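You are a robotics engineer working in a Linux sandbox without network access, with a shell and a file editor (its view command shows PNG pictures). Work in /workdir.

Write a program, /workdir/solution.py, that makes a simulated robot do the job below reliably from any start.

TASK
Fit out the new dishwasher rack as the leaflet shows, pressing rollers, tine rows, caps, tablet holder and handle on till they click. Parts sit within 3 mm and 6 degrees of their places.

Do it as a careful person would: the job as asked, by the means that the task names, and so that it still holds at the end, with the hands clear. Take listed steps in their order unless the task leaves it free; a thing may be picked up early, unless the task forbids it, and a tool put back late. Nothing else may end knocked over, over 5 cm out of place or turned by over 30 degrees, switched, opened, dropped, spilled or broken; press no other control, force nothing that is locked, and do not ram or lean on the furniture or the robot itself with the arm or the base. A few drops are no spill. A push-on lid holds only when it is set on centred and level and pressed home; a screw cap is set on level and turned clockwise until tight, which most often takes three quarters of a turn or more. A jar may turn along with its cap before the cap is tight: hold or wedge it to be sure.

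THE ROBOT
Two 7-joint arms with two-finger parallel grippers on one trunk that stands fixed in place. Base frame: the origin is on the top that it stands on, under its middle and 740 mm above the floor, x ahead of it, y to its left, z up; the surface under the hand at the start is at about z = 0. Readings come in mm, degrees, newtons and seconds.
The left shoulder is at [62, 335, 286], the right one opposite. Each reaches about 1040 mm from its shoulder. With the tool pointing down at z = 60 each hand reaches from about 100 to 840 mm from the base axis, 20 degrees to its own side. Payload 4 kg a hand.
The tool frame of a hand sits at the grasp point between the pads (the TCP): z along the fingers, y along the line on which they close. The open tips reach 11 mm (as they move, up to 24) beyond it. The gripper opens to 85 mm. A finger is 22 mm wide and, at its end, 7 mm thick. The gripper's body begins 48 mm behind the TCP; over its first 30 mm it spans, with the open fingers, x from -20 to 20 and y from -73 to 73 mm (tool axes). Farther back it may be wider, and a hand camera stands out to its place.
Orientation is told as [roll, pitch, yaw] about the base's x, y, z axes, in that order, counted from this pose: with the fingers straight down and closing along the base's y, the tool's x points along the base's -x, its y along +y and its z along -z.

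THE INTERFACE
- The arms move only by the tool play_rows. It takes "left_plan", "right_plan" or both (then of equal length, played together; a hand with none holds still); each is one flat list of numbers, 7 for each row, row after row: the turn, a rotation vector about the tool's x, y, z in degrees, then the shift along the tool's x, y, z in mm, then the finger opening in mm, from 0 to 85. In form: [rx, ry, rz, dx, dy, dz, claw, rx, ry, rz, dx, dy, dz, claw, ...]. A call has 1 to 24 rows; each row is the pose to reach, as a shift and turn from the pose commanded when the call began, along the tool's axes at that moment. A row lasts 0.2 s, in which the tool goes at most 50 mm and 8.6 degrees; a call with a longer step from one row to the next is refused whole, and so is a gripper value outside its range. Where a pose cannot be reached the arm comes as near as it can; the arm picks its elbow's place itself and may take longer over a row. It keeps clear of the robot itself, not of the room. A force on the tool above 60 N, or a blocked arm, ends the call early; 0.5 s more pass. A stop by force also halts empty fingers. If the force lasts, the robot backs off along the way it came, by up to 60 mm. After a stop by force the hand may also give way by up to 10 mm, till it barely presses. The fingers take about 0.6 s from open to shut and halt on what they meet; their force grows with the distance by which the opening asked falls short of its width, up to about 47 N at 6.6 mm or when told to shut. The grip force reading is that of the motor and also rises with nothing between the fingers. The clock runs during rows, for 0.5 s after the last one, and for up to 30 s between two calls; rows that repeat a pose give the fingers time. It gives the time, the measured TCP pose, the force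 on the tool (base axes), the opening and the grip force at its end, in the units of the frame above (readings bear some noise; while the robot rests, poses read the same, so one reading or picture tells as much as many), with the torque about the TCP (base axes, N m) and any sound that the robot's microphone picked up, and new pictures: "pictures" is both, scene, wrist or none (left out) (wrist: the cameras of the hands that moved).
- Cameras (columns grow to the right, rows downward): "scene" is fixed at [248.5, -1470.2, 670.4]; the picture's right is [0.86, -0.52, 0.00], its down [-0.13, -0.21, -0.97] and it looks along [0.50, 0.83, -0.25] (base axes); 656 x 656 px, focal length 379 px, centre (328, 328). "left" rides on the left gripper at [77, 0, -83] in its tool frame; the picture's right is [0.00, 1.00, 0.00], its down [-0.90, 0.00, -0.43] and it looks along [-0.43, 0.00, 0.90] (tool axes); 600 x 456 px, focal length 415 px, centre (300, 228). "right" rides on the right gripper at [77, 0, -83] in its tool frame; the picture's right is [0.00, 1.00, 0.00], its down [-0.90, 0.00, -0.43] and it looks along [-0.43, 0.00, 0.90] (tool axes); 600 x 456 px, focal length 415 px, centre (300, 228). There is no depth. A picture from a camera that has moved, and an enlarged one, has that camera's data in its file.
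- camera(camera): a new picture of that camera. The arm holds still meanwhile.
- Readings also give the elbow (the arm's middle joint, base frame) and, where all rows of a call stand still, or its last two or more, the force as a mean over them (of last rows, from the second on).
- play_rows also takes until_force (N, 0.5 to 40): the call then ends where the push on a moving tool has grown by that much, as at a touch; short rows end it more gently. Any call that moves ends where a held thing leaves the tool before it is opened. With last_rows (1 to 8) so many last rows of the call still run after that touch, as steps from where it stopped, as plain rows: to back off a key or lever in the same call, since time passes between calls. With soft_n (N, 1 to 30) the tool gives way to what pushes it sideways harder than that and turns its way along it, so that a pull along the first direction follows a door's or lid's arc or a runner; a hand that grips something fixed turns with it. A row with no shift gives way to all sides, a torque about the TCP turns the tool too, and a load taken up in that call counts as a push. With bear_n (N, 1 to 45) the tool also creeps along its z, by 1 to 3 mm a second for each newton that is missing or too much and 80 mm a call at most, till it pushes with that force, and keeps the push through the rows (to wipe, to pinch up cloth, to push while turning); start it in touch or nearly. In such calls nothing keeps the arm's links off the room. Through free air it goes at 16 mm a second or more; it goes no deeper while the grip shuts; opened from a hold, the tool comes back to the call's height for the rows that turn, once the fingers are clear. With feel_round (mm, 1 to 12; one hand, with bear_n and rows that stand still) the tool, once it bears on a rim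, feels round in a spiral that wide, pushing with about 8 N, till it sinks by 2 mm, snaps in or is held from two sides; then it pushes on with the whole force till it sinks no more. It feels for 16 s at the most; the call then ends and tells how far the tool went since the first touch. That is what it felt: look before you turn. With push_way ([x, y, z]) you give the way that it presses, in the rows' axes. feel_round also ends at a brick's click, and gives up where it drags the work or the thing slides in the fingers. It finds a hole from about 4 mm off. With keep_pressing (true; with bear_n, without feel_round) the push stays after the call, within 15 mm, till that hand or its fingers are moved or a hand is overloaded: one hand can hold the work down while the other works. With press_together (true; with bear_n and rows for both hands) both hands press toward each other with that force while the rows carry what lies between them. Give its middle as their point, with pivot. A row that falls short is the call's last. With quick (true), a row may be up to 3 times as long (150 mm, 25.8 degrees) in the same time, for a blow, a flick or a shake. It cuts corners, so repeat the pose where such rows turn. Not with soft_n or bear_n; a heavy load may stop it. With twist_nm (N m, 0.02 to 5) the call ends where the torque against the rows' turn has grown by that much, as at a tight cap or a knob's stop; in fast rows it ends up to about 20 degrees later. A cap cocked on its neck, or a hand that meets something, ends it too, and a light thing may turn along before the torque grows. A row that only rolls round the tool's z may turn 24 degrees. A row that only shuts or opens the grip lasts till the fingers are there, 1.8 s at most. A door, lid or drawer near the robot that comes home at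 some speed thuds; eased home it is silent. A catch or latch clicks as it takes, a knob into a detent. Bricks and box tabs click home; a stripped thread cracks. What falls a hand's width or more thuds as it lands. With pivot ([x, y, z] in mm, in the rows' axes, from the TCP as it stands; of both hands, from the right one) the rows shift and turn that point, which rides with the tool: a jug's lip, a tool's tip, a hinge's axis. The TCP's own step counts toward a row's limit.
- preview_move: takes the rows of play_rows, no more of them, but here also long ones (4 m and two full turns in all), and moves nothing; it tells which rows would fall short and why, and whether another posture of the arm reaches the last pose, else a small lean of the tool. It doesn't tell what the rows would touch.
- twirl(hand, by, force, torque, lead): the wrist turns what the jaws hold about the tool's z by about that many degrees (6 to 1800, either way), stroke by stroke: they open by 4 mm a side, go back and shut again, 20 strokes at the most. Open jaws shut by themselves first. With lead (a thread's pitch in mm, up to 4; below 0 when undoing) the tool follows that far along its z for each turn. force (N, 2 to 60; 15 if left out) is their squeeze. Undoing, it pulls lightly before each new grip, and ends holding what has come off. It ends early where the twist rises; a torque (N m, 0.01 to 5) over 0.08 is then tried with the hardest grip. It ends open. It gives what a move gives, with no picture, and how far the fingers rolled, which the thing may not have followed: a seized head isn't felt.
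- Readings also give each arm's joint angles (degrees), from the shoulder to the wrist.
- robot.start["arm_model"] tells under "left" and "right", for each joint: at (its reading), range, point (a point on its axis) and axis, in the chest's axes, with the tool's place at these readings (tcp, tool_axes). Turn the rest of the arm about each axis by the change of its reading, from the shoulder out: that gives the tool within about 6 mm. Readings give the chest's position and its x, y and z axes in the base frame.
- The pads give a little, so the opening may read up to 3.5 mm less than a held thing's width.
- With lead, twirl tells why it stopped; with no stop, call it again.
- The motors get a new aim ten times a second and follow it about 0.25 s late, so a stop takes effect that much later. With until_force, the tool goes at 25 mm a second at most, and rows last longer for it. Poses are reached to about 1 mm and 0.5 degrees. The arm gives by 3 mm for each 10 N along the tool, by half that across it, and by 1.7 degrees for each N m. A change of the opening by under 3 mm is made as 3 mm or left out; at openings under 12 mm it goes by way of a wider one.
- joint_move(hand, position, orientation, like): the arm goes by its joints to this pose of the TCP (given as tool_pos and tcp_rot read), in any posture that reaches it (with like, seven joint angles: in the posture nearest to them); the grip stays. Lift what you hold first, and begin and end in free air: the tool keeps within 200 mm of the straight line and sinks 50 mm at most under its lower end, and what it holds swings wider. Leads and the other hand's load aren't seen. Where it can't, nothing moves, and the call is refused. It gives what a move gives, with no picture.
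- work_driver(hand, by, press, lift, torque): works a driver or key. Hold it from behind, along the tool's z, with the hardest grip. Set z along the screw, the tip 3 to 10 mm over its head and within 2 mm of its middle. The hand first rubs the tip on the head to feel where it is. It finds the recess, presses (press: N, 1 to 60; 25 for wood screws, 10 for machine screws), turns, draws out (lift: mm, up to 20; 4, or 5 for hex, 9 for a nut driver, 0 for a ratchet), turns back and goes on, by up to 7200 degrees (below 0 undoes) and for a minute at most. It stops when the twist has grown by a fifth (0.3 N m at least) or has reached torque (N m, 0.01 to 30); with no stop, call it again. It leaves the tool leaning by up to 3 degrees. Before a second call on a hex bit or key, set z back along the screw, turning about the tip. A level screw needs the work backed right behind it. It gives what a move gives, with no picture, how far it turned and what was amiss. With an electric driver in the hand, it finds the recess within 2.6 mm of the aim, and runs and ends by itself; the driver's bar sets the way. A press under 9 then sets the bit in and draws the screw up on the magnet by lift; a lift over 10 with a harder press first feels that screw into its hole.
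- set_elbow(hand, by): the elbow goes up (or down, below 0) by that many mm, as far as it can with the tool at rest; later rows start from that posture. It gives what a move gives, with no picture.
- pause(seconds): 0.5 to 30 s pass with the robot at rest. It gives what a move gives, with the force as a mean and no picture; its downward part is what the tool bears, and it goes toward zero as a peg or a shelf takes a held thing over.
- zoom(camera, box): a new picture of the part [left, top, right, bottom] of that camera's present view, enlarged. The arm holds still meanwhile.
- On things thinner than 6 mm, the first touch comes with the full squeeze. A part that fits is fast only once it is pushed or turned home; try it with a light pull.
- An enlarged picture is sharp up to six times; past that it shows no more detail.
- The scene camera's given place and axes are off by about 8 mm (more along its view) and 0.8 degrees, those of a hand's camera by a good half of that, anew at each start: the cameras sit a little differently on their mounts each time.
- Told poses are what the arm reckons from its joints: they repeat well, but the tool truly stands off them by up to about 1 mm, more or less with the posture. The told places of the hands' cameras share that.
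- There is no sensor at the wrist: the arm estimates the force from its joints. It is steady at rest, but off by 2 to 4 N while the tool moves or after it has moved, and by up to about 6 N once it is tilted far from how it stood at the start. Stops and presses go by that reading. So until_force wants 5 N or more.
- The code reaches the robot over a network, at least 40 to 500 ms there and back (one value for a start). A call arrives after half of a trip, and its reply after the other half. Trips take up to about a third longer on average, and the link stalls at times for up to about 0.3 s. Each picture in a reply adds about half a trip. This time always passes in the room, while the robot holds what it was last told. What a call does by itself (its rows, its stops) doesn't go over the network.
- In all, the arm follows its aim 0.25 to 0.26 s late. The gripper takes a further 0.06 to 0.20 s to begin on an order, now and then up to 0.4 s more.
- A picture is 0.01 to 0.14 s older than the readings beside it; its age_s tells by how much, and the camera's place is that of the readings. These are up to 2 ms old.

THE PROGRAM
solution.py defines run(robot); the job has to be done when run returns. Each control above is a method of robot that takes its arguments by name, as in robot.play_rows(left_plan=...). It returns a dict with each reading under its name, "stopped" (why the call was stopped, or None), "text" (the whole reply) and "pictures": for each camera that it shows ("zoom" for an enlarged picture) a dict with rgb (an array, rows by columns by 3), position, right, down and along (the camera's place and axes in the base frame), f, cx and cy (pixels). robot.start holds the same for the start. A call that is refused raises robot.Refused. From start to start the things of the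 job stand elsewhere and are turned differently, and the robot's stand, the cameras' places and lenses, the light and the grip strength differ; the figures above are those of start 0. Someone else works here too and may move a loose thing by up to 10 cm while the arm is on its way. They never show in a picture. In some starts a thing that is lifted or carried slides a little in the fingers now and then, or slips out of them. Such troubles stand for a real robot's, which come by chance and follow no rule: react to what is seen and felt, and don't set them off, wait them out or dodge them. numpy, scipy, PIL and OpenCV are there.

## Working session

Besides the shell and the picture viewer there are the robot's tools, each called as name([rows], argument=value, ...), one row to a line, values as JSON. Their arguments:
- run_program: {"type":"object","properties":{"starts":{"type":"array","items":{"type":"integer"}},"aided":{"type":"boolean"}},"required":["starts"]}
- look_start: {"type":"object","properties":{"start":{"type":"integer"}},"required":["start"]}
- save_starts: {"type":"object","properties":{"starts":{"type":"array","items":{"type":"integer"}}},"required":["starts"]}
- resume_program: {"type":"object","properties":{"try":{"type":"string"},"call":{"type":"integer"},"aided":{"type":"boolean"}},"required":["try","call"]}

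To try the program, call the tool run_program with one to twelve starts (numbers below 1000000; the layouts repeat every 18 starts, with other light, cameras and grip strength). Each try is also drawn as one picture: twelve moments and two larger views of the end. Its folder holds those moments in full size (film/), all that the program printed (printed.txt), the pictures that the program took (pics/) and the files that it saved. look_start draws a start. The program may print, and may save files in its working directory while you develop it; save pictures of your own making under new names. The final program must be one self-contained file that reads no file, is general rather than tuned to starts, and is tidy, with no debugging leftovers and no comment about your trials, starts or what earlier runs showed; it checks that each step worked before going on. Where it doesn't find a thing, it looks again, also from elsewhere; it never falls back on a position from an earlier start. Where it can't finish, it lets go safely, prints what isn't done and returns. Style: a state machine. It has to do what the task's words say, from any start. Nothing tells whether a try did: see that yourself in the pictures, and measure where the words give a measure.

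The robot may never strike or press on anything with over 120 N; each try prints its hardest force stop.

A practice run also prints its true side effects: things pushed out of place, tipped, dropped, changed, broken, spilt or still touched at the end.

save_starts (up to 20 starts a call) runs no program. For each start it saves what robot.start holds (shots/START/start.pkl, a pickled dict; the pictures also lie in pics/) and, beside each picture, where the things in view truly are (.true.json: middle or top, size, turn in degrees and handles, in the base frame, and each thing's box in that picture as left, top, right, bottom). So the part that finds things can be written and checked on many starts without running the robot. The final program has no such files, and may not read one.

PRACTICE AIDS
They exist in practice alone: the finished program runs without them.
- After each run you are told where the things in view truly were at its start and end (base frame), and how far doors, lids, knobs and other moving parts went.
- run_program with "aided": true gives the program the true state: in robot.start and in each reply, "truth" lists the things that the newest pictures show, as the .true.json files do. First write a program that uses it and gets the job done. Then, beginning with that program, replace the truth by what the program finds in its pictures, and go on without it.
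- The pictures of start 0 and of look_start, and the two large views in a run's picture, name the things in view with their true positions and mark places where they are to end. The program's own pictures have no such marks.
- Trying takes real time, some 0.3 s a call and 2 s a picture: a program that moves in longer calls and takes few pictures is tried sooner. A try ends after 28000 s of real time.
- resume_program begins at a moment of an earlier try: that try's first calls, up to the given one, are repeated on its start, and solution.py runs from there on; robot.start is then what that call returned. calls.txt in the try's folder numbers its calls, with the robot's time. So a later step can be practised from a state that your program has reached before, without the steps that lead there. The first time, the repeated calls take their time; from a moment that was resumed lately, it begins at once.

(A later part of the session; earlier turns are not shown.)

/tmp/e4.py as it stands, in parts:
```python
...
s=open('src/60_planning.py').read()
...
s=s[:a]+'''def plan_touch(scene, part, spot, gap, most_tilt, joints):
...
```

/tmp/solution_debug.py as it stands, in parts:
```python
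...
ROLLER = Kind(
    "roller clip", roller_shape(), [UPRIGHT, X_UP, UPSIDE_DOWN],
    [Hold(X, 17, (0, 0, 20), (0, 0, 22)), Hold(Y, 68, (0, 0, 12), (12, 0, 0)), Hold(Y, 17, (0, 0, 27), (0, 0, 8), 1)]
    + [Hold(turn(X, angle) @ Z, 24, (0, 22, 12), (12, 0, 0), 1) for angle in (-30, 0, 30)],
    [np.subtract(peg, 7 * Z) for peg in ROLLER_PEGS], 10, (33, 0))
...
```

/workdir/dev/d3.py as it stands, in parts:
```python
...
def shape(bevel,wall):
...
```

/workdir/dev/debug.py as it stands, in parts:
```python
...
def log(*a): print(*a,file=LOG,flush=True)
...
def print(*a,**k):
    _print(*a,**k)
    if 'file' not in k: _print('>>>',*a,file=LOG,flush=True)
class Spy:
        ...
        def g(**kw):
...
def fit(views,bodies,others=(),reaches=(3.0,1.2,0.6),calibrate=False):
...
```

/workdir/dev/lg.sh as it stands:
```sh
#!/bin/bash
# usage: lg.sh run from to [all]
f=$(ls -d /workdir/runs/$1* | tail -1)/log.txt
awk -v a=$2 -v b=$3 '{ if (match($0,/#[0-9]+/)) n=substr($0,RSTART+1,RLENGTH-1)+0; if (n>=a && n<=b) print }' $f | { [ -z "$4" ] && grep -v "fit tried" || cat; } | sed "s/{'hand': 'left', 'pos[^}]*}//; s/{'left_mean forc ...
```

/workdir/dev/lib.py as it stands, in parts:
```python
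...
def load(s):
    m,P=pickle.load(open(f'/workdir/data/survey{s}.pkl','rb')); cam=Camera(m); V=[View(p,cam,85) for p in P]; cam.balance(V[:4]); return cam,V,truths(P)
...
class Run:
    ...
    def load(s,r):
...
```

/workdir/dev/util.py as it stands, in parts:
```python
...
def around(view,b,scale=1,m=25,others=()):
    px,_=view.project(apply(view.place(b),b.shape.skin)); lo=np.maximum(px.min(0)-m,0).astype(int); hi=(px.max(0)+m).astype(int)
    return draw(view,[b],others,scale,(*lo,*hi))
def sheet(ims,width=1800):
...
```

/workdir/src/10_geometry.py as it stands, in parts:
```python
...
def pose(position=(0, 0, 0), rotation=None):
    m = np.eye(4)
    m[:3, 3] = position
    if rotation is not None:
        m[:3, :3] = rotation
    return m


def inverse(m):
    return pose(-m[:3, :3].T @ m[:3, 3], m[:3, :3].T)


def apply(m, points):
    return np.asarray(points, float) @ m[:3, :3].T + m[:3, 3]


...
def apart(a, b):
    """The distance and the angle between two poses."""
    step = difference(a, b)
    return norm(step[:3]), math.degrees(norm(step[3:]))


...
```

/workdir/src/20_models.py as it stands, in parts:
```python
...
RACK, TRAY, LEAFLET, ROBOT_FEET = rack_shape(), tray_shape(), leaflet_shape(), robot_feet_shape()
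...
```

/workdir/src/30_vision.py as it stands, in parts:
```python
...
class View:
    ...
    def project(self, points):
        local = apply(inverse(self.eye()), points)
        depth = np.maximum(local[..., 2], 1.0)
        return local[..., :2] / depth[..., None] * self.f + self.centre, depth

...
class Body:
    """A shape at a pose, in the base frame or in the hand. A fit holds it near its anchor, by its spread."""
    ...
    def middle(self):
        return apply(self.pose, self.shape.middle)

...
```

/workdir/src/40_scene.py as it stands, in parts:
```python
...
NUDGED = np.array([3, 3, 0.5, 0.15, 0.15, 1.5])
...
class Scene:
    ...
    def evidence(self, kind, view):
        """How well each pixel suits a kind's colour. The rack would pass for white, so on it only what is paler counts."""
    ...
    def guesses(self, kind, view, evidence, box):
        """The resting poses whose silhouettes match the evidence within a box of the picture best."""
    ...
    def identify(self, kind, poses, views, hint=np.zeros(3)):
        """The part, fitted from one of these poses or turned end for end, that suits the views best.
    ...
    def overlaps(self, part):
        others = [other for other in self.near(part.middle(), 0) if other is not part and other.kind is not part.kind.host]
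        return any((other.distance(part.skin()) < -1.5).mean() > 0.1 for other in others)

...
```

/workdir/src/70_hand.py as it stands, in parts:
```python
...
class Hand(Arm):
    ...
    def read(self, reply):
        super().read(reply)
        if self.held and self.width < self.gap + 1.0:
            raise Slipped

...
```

View /tmp/s.png

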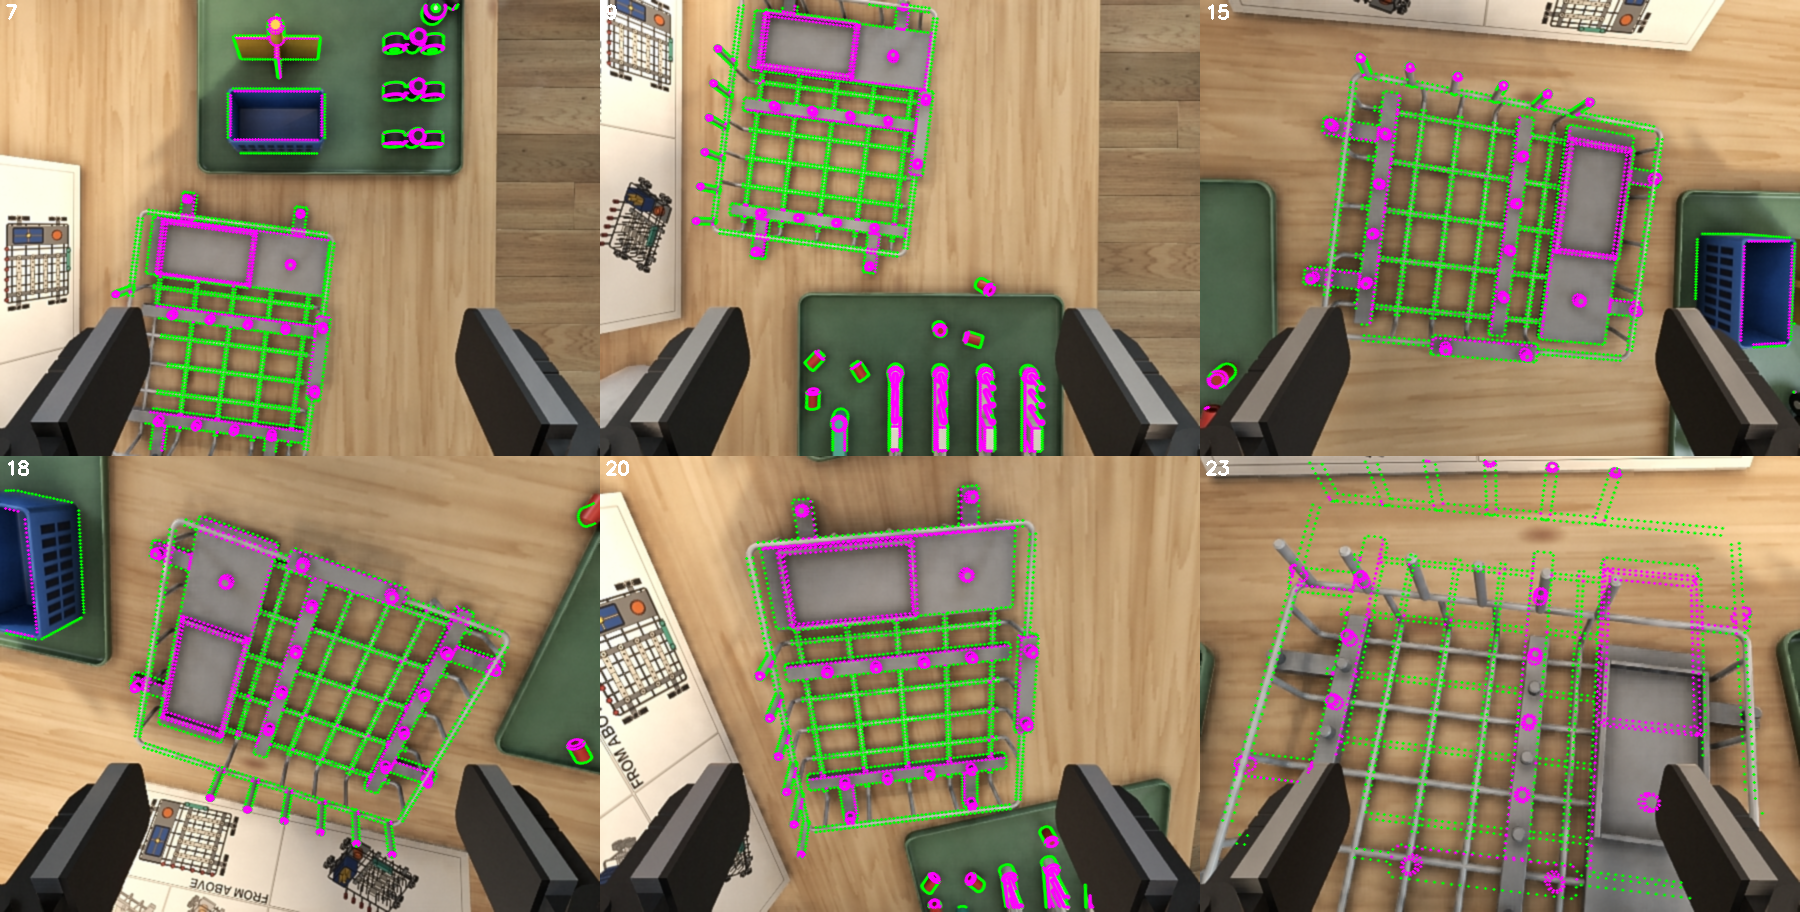

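```bash
cd /workdir && dev/lg.sh 049_start132 384 613 | grep -v "fit " | cut -c1-120 | head -150; cat dev/util.py
```

```text
 #384 join n=0 p[234.4 68.9 396.4] F[ 3.1 -0.2 -1.2] w85.2/0 
 #385 camera
== choose #385 t=801 cpu=116
== inspect #385 t=801 cpu=116
 #386 join n=0 p[185.9 296.3 136.8] F[ 2.8 -1.8 -1.2] w85.2/0 
 #387 play u7 n=5 p[186.5 296.1 117.3] F[ 3.7 -1.7 -0.1] w85.2/0 
 #388 camera
 #389 play n=2 p[186.8 295.8 143.9] F[ 3.7 -1.1 -2.3] w85.2/0 
 #390 join n=0 p[173.3 290. 261.1] F[ 3.8 -1. -2.6] w85.2/0 
 #391 join n=0 p[156.6 285.4 480.9] F[ 3.7 0.1 -1.1] w85.2/0 
 UNLIKE [-47. -31.1 -62.8 92.5 16.1 117.6 106.9] [ 63.2 24.5 0.6 134. 13.3 64.9 36.6]
 #392 join n=0 p[139.8 282.9 291.7] F[ 3. -0.4 -0.7] w85.2/0 
 #393 play u7 n=24 p[138.6 283.7 174.8] F[ 3.1 -0.6 0.6] w85.2/0 
 #394 play u7 n=3 p[139.4 282.3 169.6] F[ 2.2 -1. -0.4] w85.2/0 
 #395 camera
 truth roller clip [-157.9 -73. -6.8] 147 mine 14 [-9.0, 43.0]
== look_round #395 t=840 cpu=118
 #396 play n=4 p[138.5 282.3 278.9] F[ 3.8 -1.3 -1.7] w85.2/0 
 #397 join n=0 p[180.3 301.4 427.3] F[ 2.1 -0.9 -1.4] w85.2/0 
 UNLIKE [ 3.7 -8.9 -31.9 99.1 12.5 115. 70.3] [ 38.6 8.1 -5.3 133.2 13. 68.8 49.9]
 #398 join n=0 p[205.7 346.1 234.3] F[ 2.1 -1.3 -0.5] w85.2/0 
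 #399 join n=0 p[204.6 404.1 255.4] F[ 1.7 -1.8 -0.7] w85.2/0 
 #400 camera
 #401 join n=0 p[206.9 337.1 249.1] F[ 3.6 0.9 -2.1] w85.2/0 
 #402 camera
== choose #402 t=861 cpu=122
== search #402 t=861 cpu=122
 #403 join n=0 p[434.9 288.9 250.7] F[ 0.6 -0.4 -2. ] w85.2/0 
 #404 join n=0 p[656.3 352.2 245.4] F[ 1.2 -0.7 -0.5] w85.2/0 
 #405 join n=0 p[815. 508.3 236.2] F[ 2.5 -1.1 -1.5] w85.2/0 
 #406 camera
 #407 join n=0 p[708.7 401.8 236.9] F[ 2.2 0.2 -1.8] w85.2/0 
 #408 camera
 #409 join n=0 p[602.6 295.5 236.8] F[ 2.6 1.4 -0.7] w85.2/0 
 #410 camera
 #411 join n=0 p[496.5 189. 237.1] F[ 3.8 1.1 -1.5] w85.2/0 
 #412 camera
 #413 join n=0 p[389.9 83.4 236.6] F[ 2.8 0.9 -2.7] w85.2/0 
 #414 camera
 #415 join n=0 p[283.7 -22.8 236.1] F[ 2.6 0.9 -1.1] w85.2/0 
 #416 camera
 #417 join n=0 p[128.3 132.9 236.6] F[ 0.8 -1.8 -0.6] w85.2/0 
 #418 camera
 #419 join n=0 p[235.3 239.3 236.6] F[ 1.7 -1.3 -1.2] w85.2/0 
 #420 camera
 #421 join n=0 p[294. 278.4 233.9] F[ 2.1 0. -1.2] w85.2/0 
 #422 join n=0 p[341.2 345.7 237.1] F[ 2.3 -2.8 -1.4] w85.2/0 
 #423 camera
 #424 join n=0 p[446.9 451.9 236.7] F[ 1.6 -0.9 -1.8] w85.2/0 
 #425 camera
 #426 join n=0 p[552.8 557.6 236.7] F[ 1.8 -0.7 0.1] w85.2/0 
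 #427 camera
 #428 join n=0 p[658.8 663.3 236.5] F[ 1.4 -1.7 -0.3] w85.2/0 
 #429 camera
== choose #429 t=906 cpu=136
== search #429 t=906 cpu=136
 #430 join n=0 p[769.1 533.7 290.9] F[ 1.9 0.6 -2.7] w85.2/0 
 #431 camera
 #432 join n=0 p[687.1 366.9 277.2] F[ 1.8 0.5 -1.2] w85.2/0 
 #433 camera
 #434 join n=0 p[552.3 232.5 276.9] F[ 3.7 -0.6 -1.4] w85.2/0 
 #435 camera
 #436 join n=0 p[417.8 98.3 277.3] F[ 4.1 -0.1 -1.6] w85.2/0 
 #437 camera
 #438 join n=0 p[283.2 -36.1 276.6] F[2.6 0.3 0. ] w85.2/0 
 #439 camera
 #440 join n=0 p[113.7 134.1 277. ] F[ 2.9 -1.2 -0.3] w85.2/0 
 #441 camera
 #442 join n=0 p[248.8 268.3 277.7] F[ 2.8 -0.7 -1.5] w85.2/0 
 #443 camera
 #444 join n=0 p[382.5 402.5 276.8] F[ 2.1 -1.1 -0.4] w85.2/0 
 #445 camera
 #446 join n=0 p[517.9 537. 276.9] F[ 2.1 -0.5 -0.3] w85.2/0 
 #447 camera
 #448 join n=0 p[651.5 671.5 276.8] F[ 3.1 -1.6 -0.5] w85.2/0 
 #449 camera
== choose #449 t=945 cpu=149
== search #449 t=945 cpu=149
 #450 join n=0 p[781.5 540.9 186.6] F[ 2.4 0.2 -0.8] w85.2/0 
 #451 camera
 #452 join n=0 p[689.1 449.4 187.4] F[ 3.6 2. -1.1] w85.2/0 
 #453 camera
 #454 join n=0 p[597.2 357.2 187. ] F[3.4 1.8 0. ] w85.2/0 
 #455 camera
 #456 join n=0 p[505.2 265.4 187.2] F[ 4. 0.8 -0.6] w85.2/0 
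 #457 camera
 #458 join n=0 p[413.5 173.2 187.1] F[ 4.2 -0.8 -1.4] w85.2/0 
 #459 camera
 #460 join n=0 p[321. 81.5 186.4] F[ 3.7 0. -0.3] w85.2/0 
 #461 camera
 #462 join n=0 p[212.1 178.9 191.9] F[ 4.4 -1.1 -1.4] w85.2/0 
 #463 camera
 #464 join n=0 p[270.2 214.7 190.8] F[ 1.8 -0.8 -0.6] w85.2/0 
 #465 join n=0 p[323.4 277. 196.1] F[ 2.2 -1.4 -1.1] w85.2/0 
 #466 camera
 #467 join n=0 p[365. 315.3 191.5] F[ 2.5 -0.9 -1. ] w85.2/0 
 #468 join n=0 p[408.6 374.9 194.1] F[ 1.9 -1.1 0.1] w85.2/0 
 #469 camera
 #470 join n=0 p[440.4 403.7 185.1] F[ 3.2 0.7 -1.3] w85.2/0 
 #471 join n=0 p[477.9 478.1 187.2] F[ 3.2 -0.4 -1.5] w85.2/0 
 #472 camera
 #473 join n=0 p[568.9 569.7 186.6] F[ 2.3 0.2 -0.7] w85.2/0 
 #474 camera
 #475 join n=0 p[660.6 662.6 186.6] F[ 1.6 -2.6 -0.1] w85.2/0 
 #476 camera
== choose #476 t=998 cpu=163
== inspect #476 t=998 cpu=163
 #477 join n=0 p[622.3 431.9 139.7] F[3.5 0.6 0. ] w85.2/0 
 #478 join n=0 p[497.4 257.6 120.8] F[ 2.8 0. -1.5] w85.2/0 
 #479 play u7 n=4 p[498. 258.6 106. ] F[1.3 0.5 0.3] w85.2/0 
 #480 camera
 #481 play n=2 p[498.3 258.4 124.6] F[ 2.1 0.1 -2.9] w85.2/0 
 #482 join n=0 p[443.6 208.8 134.3] F[-0.1 -0.8 -1.5] w85.2/0 
 #483 join n=0 p[508.3 158.4 155. ] F[ 1.5 0.3 -1.3] w85.2/0 
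 #484 play u7 n=16 p[507.6 159.3 81.3] F[ 4.6 -0.9 -0.7] w85.2/0 
 #485 camera
 truth roller clip [ 19.7 66.6 -14.5] 0 mine 17 [3.0, 36.0]
== look_round #485 t=1028 cpu=164
 #486 play n=3 p[507.1 159.2 144.5] F[ 4. -2.3 -1.9] w85.2/0 
 #487 join n=0 p[559.5 245.1 256.7] F[ 1.4 0.2 -2.9] w85.2/0 
 #488 camera
 #489 join n=0 p[463. 161. 240.7] F[ 4.2 -0.6 -1.5] w85.2/0 
 #490 camera
== choose #490 t=1036 cpu=166
== search #490 t=1036 cpu=166
 #491 join n=0 p[663.3 290. 303.6] F[ 2.1 -0.8 -0.9] w85.2/0 
 #492 join n=0 p[743.4 579.1 396.4] F[ 2.3 -2.2 -1.8] w85.2/0 
 #493 camera
 #494 join n=0 p[680.4 482.4 413.3] F[ 3.7 1.1 -2.3] w85.2/0 
 #495 join n=0 p[573.7 408.6 397. ] F[ 3.5 -1.3 -1.1] w85.2/0 
 #496 camera
 #497 join n=0 p[404.5 239.1 396.6] F[ 1.5 0. -0.6] w85.2/0 
 #498 camera
 #499 join n=0 p[334.9 136.6 393.8] F[ 3. 0.5 -1.1] w85.2/0 
 #500 join n=0 p[234.5 69.2 396.4] F[ 2.1 0.6 -1.8] w85.2/0 
 #501 camera
== choose #501 t=1058 cpu=174
== search #501 t=1058 cpu=174
 #502 join n=0 p[572.6 96.9 335.5] F[ 1.3 -0.7 -1.2] w85.2/0 
 #503 join n=0 p[815. 507.8 236.3] F[ 2.7 -0.8 -2.4] w85.2/0 
 #504 camera
 #505 join n=0 p[708.3 402. 237.1] F[ 3.7 0.3 -1.4] w85.2/0 
 #506 camera
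 #507 join n=0 p[601.9 295.8 236.3] F[ 3.9 1.2 -0.8] w85.2/0 
 #508 camera
 #509 join n=0 p[495.9 189.2 236.5] F[ 3. 1.3 -0.7] w85.2/0 
 #510 camera
 #511 join n=0 p[389.8 83.3 236.8] F[ 3. -0.1 -0.3] w85.2/0 
 #512 camera
 #513 join n=0 p[283.9 -22.7 236.4] F[ 5. 0. -1.2] w85.2/0 
import pickle, glob, sys, json, time
np.set_printoptions(precision=2,suppress=True,linewidth=170)
def draw(view,bodies,others=(),scale=1,crop=None):
    im=np.clip(view.rgb,0,255).astype(np.uint8)[...,::-1].copy()
    im=cv2.resize(im,None,fx=scale,fy=scale,interpolation=cv2.INTER_CUBIC)
    for b in bodies:
        o=Outline(view,b,[*bodies,*others,*view.foreground],1)
        for p,ou in zip(o.pixels,o.outer):
            cv2.circle(im,tuple(int(v) for v in np.round(((p+.5)*scale-.5)*16)),14,(0,255,0) if ou else (255,0,255),-1,cv2.LINE_AA,4)
    if crop is not None: im=im[crop[1]*scale:crop[3]*scale,crop[0]*scale:crop[2]*scale]
    return im
def around(view,b,scale=1,m=25,others=()):
    px,_=view.project(apply(view.place(b),b.shape.skin)); lo=np.maximum(px.min(0)-m,0).astype(int); hi=(px.max(0)+m).astype(int)
    return draw(view,[b],others,scale,(*lo,*hi))
def sheet(ims,width=1800):
    rows=[];row=[];w=0
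    for i in ims:
        if i.size==0: continue
        if w+i.shape[1]>width and row: rows.append(row);row=[];w=0
        row.append(i);w+=i.shape[1]
    rows.append(row)
    W=max(sum(i.shape[1] for i in r) for r in rows); out=[]
    for r in rows:
        H=max(i.shape[0] for i in r); a=np.zeros((H,W,3),np.uint8);x=0
        for i in r: a[:i.shape[0],x:x+i.shape[1]]=i;x+=i.shape[1]
        out.append(a)
    return np.vstack(out)
def rpy_pose(p,rpy): return pose(p,Rotation.from_euler('xyz',rpy,degrees=True).as_matrix()@np.diag([-1.,1,-1]))
```

```bash
cd /workdir && cat > dev/c1.py <<'EOF'
exec(open('/workdir/dev/lib.py').read())
for d in sorted(_g.glob('/workdir/runs/04[49]_start*')):
    run=Run(d.split('/')[-1]); r=[r for r in run.R if r['state']=='survey'][-1]
    V,S,_,_=run.load(r); out=[]
    for v in V[-8:]:
        b=Body('rack',RACK,S.rack.pose,NUDGED); fit([v],[b],(),(0.6,))
        out.append('%.2f/%4d/%.1f'%(b.support,b.seen,apart(v.tool,v.told)[0]))
    print(d[-12:],' '.join(out))
EOF
python3 dev/c1.py
```

```text
044_start112 0.76/ 113/0.2 0.93/1621/0.2 0.92/1471/0.1 0.64/   9/0.1 0.91/1635/0.1 0.88/1721/0.1 0.91/1655/0.1 0.89/1399/0.1
044_start113 0.71/ 108/0.1 0.95/1484/0.1 0.96/1547/0.1 0.85/  52/0.2 0.93/1716/0.1 0.92/1606/0.1 0.91/1507/0.2 0.90/1424/0.2
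044_start114 0.00/   0/0.0 0.97/1344/0.2 0.96/1565/0.5 0.89/ 345/0.2 0.97/1646/0.1 0.91/1722/0.2 0.97/1627/0.2 0.92/1425/0.2
044_start115 0.89/ 114/0.1 0.97/1317/0.1 0.97/1582/0.1 0.91/ 219/0.2 0.95/1603/0.2 0.92/1576/0.2 0.93/1664/0.1 0.93/1542/0.2
044_start116 0.85/  35/0.1 0.96/1476/0.2 0.98/1569/0.1 0.75/ 254/0.1 0.95/1546/0.2 0.91/1711/0.2 0.94/1566/0.2 0.91/1397/0.1
044_start117 0.90/ 111/0.1 0.93/1287/0.3 0.96/1612/0.3 0.93/ 226/0.6 0.94/1636/0.2 0.92/1608/0.2 0.92/1616/0.3 0.92/1562/0.1
044_start118 0.90/  96/0.1 0.95/1503/0.1 0.96/1615/0.2 0.91/ 265/0.1 0.95/1622/0.1 0.92/1580/0.2 0.94/1626/0.4 0.93/1523/0.2
044_start119 0.88/  81/0.1 0.97/1635/0.1 0.97/1597/0.2 0.82/  87/0.1 0.94/1532/0.2 0.92/1709/0.3 0.94/1537/0.2 0.89/1401/0.0
044_start120 0.82/  99/0.1 0.96/1551/0.1 0.96/1480/0.1 0.74/  96/0.1 0.96/1519/0.2 0.91/1709/0.1 0.93/1661/0.2 0.90/1373/0.1
044_start121 0.72/ 101/0.0 0.91/1564/0.2 0.93/1621/0.1 0.86/ 235/0.1 0.93/1615/0.3 0.89/1573/0.2 0.91/1619/0.2 0.89/1559/0.3
044_start122 0.87/ 120/0.2 0.94/1394/0.1 0.96/1552/0.1 0.88/ 126/0.3 0.94/1624/0.2 0.91/1572/0.1 0.94/1622/0.1 0.92/1527/0.2
044_start123 0.89/ 101/0.0 0.98/1358/0.0 0.98/1657/0.2 0.94/ 245/0.1 0.97/1620/0.0 0.94/1593/0.1 0.96/1626/0.1 0.95/1528/0.1
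049_start124 0.89/ 126/0.2 0.96/1521/0.2 0.95/1548/0.3 0.91/ 115/0.3 0.94/1687/0.1 0.92/1513/0.1 0.92/1709/0.3 0.91/1414/0.2
049_start125 0.79/  23/0.1 0.96/1544/0.1 0.97/1545/0.1 0.76/ 232/0.2 0.94/1597/0.2 0.90/1716/0.1 0.95/1604/0.2 0.91/1447/0.2
049_start126 0.87/ 108/0.1 0.95/1333/0.1 0.95/1588/0.2 0.88/ 235/0.1 0.93/1603/0.0 0.87/1595/0.1 0.93/1614/0.1 0.91/1549/0.1
049_start127 0.89/ 116/0.0 0.95/1569/0.1 0.97/1570/0.2 0.93/ 202/0.1 0.97/1586/0.1 0.92/1573/0.1 0.95/1613/0.2 0.93/1541/0.1
049_start128 0.90/  99/0.2 0.92/1525/0.2 0.94/1624/0.2 0.87/ 255/0.3 0.93/1635/0.2 0.90/1592/0.1 0.93/1612/0.2 0.90/1561/0.2
049_start129 0.76/ 107/0.1 0.96/1413/0.1 0.94/1652/0.1 0.87/ 241/0.2 0.95/1609/0.2 0.92/1577/0.1 0.95/1611/0.2 0.91/1538/0.2
049_start130 0.83/ 185/0.2 0.96/1650/0.1 0.93/1428/0.2 0.00/   0/0.0 0.95/1647/0.1 0.92/1725/0.1 0.95/1595/0.1 0.91/1395/0.3
049_start131 0.79/ 160/0.3 0.97/1494/0.1 0.97/1507/0.5 0.88/  30/0.9 0.95/1724/0.2 0.91/1590/0.2 0.96/1506/0.1 0.89/1418/0.2
049_start132 0.00/   0/0.0 0.97/1355/0.1 0.96/1568/0.1 0.92/ 305/0.1 0.96/1655/0.1 0.91/1721/0.1 0.95/1652/0.1 0.90/1403/0.2
049_start133 0.79/ 127/0.1 0.95/1316/0.2 0.96/1548/0.2 0.85/ 148/0.3 0.94/1636/0.0 0.90/1584/0.1 0.93/1616/0.2 0.91/1498/0.1
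049_start134 0.81/  19/0.2 0.98/1421/0.1 0.97/1568/0.2 0.78/ 251/0.2 0.96/1546/0.2 0.92/1724/0.1 0.97/1627/0.1 0.93/1392/0.2
049_start135 0.86/ 111/0.2 0.93/1267/0.2 0.96/1573/0.3 0.90/ 176/0.3 0.96/1651/1.7 0.93/1602/0.5 0.95/1612/0.6 0.32/1537/2.0
```

```bash
cd /workdir && cat dev/sub.py && cat > dev/c2.py <<'EOF'
exec(open('/workdir/dev/lib.py').read())
run=Run('049_start132')
V,S,part,held=run.load(357)
print(S.tall[-1].pose)
tall=S.tall; lf=tall[-1]
print(apply(inverse(lf.pose),(370,473,20)))
S.loose=[b for b in S.loose if b.kind is not ROLLER]
for v in V:
    px=v.project(np.array([370,473,15.]))[0]; print(px)
    ev=S.evidence(ROLLER,v)
    box=np.r_[px-45,90,90]
    G=S.guesses(ROLLER,v,ev,box)
    print([apply(g,ROLLER.shape.middle) for g in G],[g[:3,2] for g in G])
    b=S.identify(ROLLER,G,V); print(b.support,b.middle(),b.pose[:3,2],S.overlaps(b))
cv2.imwrite('/tmp/s.png',sheet([around(v,b,5,30) for v in V]+[cv2.cvtColor((S.evidence(ROLLER,v)*255).astype(np.uint8),cv2.COLOR_GRAY2BGR) for v in V]))
EOF
python3 dev/c2.py; dev/lg.sh 049_start132 386 396 all| grep -E "fit|truth"
```

```text
def sub(f,a,b,n=1):
    f='/workdir/'+f if '/' in f else __import__('glob').glob('/workdir/src/'+f+'*')[0]
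    s=open(f).read(); assert s.count(a)==n,(f,a,s.count(a)); open(f,'w').write(s.replace(a,b))
[[  0.68  -0.73  -0.   349.06]
 [  0.73   0.68  -0.   506.26]
 [  0.    -0.     1.    -0.08]
 [  0.     0.     0.     1.  ]]
[ -9.91 -38.03  20.07]
[234.09 209.05]
[] []
 fit tried roller clip sup 0.29 n229 d[-4.1 1.5 1.1 11.1 -1.3 4.1] at[158.5 392.2 11.4] z[-0.2 -0. 1. ] hol []
 fit tried roller clip sup 0.36 n215 d[-4.3 4.5 -2.9 13. -3.4 0.5] at[147. 408.7 14.1] z[ 0.1 0.2 -1. ] hol []
 fit tried roller clip sup 0.26 n202 d[ 3.7 3. -3.1 17.7 -7.6 4.2] at[151. 401.7 12.5] z[-0.1 -0.3 0.9] hol []
 fit tried roller clip sup 0.24 n229 d[ 0.8 -1.4 -4.4 6.3 1. 0.1] at[159.1 392.5 7.2] z[ 0.2 0.1 -1. ] hol []
 fit tried roller clip sup 0.26 n192 d[ 3. -2.5 2.3 10.1 -7.8 1.6] at[148. 403.4 15.2] z[-0.2 -0.4 0.9] hol []
 fit tried roller clip sup 0.20 n186 d[ -2.5 -0.6 -2.1 -2.1 -15.1 -3.5] at[152.8 400.3 11.3] z[ 0.4 0.3 -0.9] hol []
 fit tried roller clip sup 0.32 n208 d[ 0. -2.4 5.1 -6.2 -3.9 -0.7] at[158. 391.9 12.2] z[-0.2 -0. 1. ] hol []
 fit tried roller clip sup 0.25 n197 d[ -1.7 1.8 -2.9 -5.1 -11.3 -4.4] at[149.6 403.6 12.7] z[ 0.4 0.3 -0.9] hol []
 fit tried roller clip sup 0.22 n186 d[ 0.4 -5.8 4.6 -2.3 -2.4 2.5] at[152.8 394.8 15.8] z[-0.4 -0.2 0.9] hol []
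 truth roller clip [-157.9 -73. -6.8] 147 mine 14 [-9.0, 43.0]Traceback (most recent call last):
  File "/workdir/dev/c2.py", line 14, in <module>
    b=S.identify(ROLLER,G,V); print(b.support,b.middle(),b.pose[:3,2],S.overlaps(b))
                                    ^^^^^^^^^
AttributeError: 'NoneType' object has no attribute 'support'
```

View /tmp/s.png

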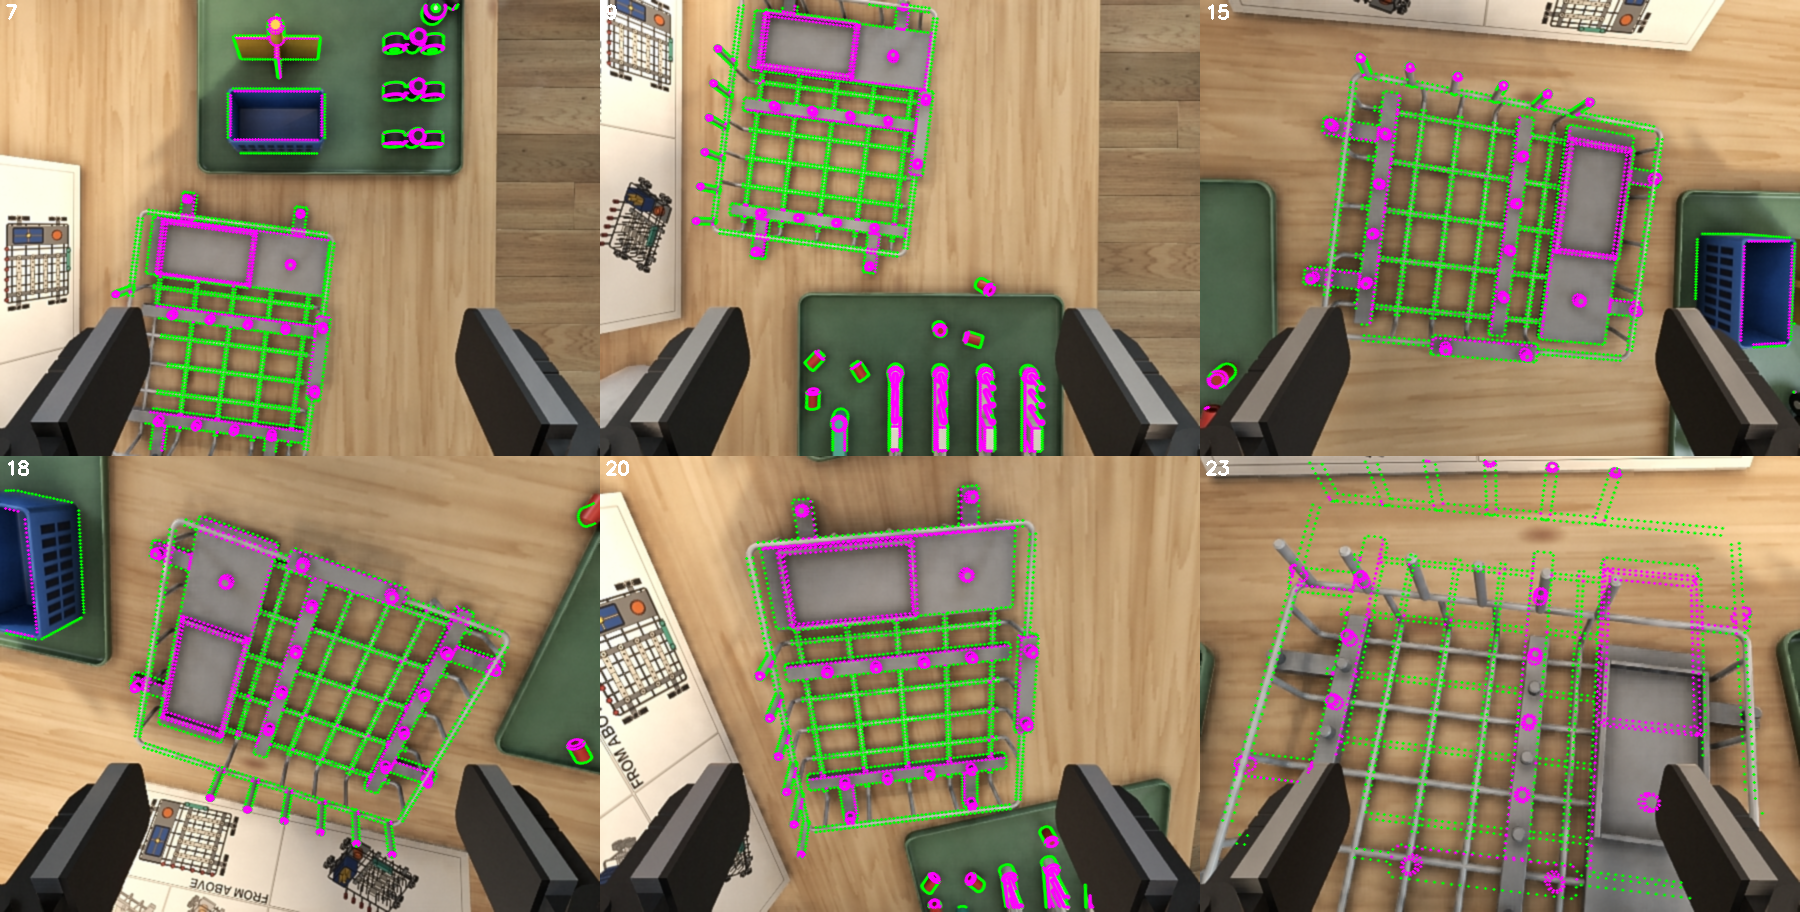

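```bash
cd /workdir && sed -i 's/370,473/312,468/g' dev/c2.py && python3 dev/c2.py
```

```text
[[  0.68  -0.73  -0.   349.06]
 [  0.73   0.68  -0.   506.26]
 [  0.    -0.     1.    -0.08]
 [  0.     0.     0.     1.  ]]
[-53.23   0.86  20.14]
[257.81 275.42]
[] []Traceback (most recent call last):
  File "/workdir/dev/c2.py", line 14, in <module>
    b=S.identify(ROLLER,G,V); print(b.support,b.middle(),b.pose[:3,2],S.overlaps(b))
                                    ^^^^^^^^^
AttributeError: 'NoneType' object has no attribute 'support'
```

View /tmp/s.png

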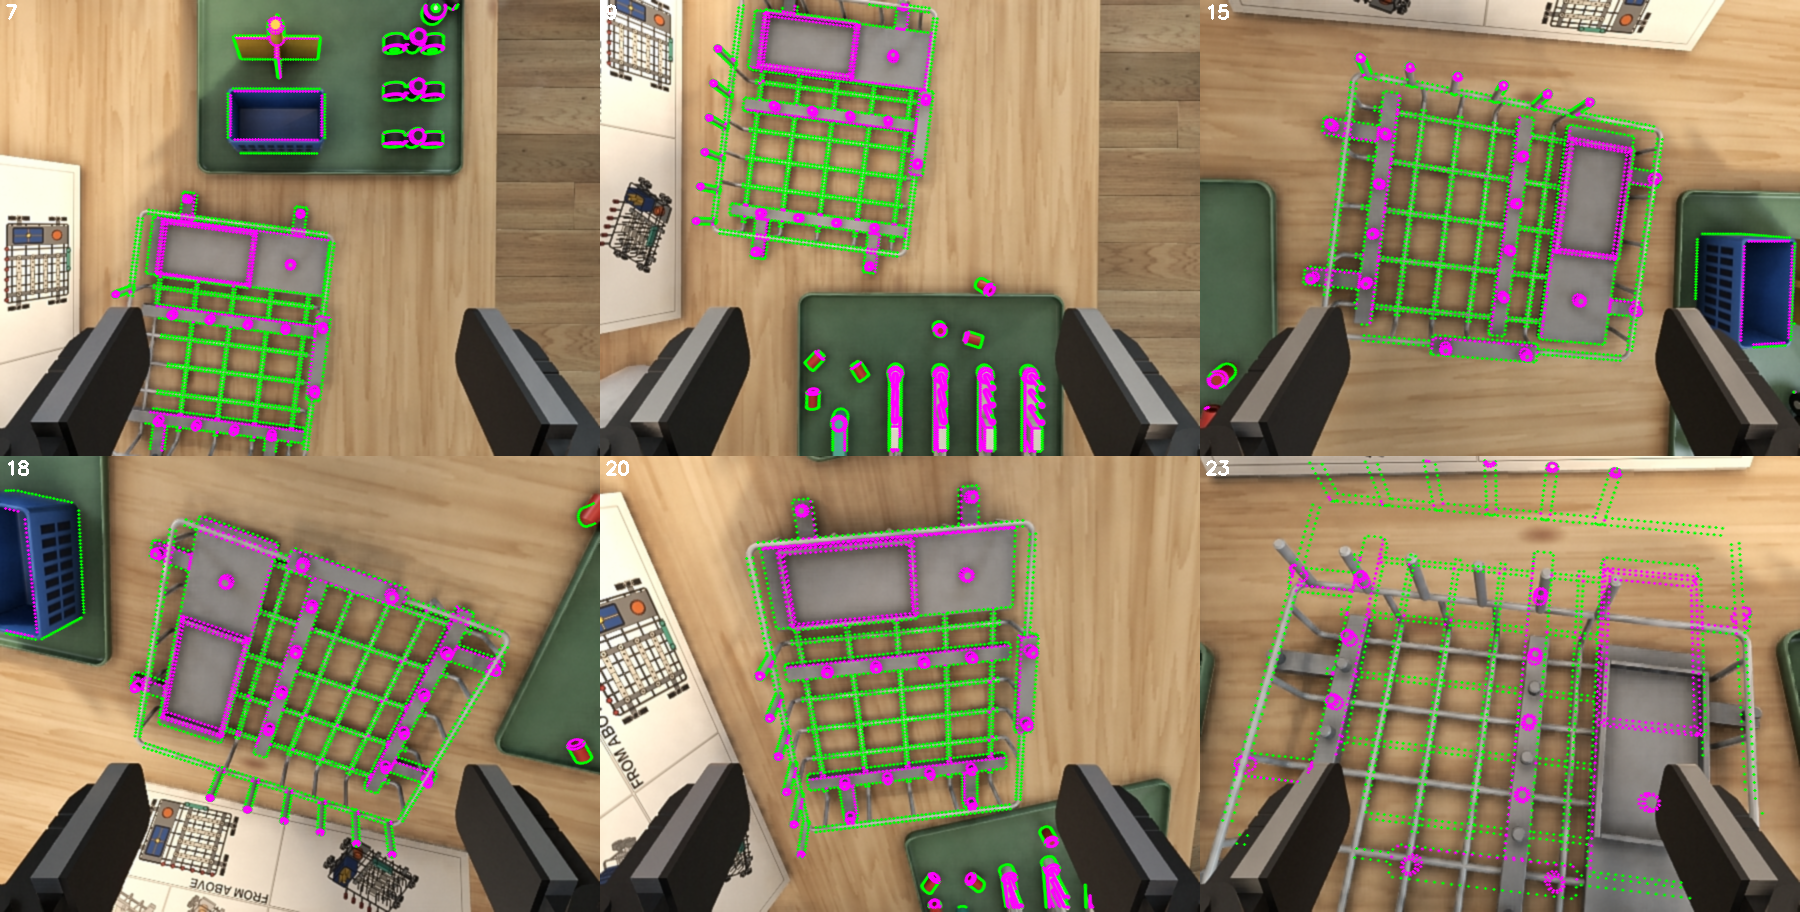

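```bash
cd /workdir && cat > dev/c3.py <<'EOF'
exec(open('/workdir/dev/lib.py').read())
run=Run('049_start132'); ims=[]
for n in (357,359,382):
    V,S,part,held=run.load(n); v=[v for v in V if v.n==n][0]
    px=v.project(np.array([312,468,15.]))[0].astype(int)
    sl=np.s_[px[1]-60:px[1]+60,px[0]-70:px[0]+70]
    ims+=[cv2.resize(np.clip(v.rgb[sl]*1.8,0,255).astype(np.uint8)[...,::-1],None,fx=3,fy=3),cv2.resize(cv2.cvtColor((S.evidence(ROLLER,v)[sl]*255).astype(np.uint8),cv2.COLOR_GRAY2BGR),None,fx=3,fy=3)]
    c=(v.rgb/v.camera.cast)[px[1]-25:px[1]+15,px[0]-25:px[0]+25].reshape(-1,3); c=c[c.mean(1)<50]; print(np.median(c,0),np.percentile(np.log(c+40)@[[1,0],[-1,1],[0,-1]],[10,50,90],axis=0).T)
cv2.imwrite('/tmp/s.png',sheet(ims,1700))
EOF
python3 dev/c3.py
```

```text
[29.86 26.85 25.17] [[ 0.    0.03  0.09]
 [-0.01  0.02  0.08]]
[33.1  29.83 27.81] [[ 0.01  0.03  0.09]
 [-0.01  0.01  0.07]]
[34.08 31.07 29.59] [[ 0.01  0.04  0.12]
 [-0.01  0.02  0.11]]
```

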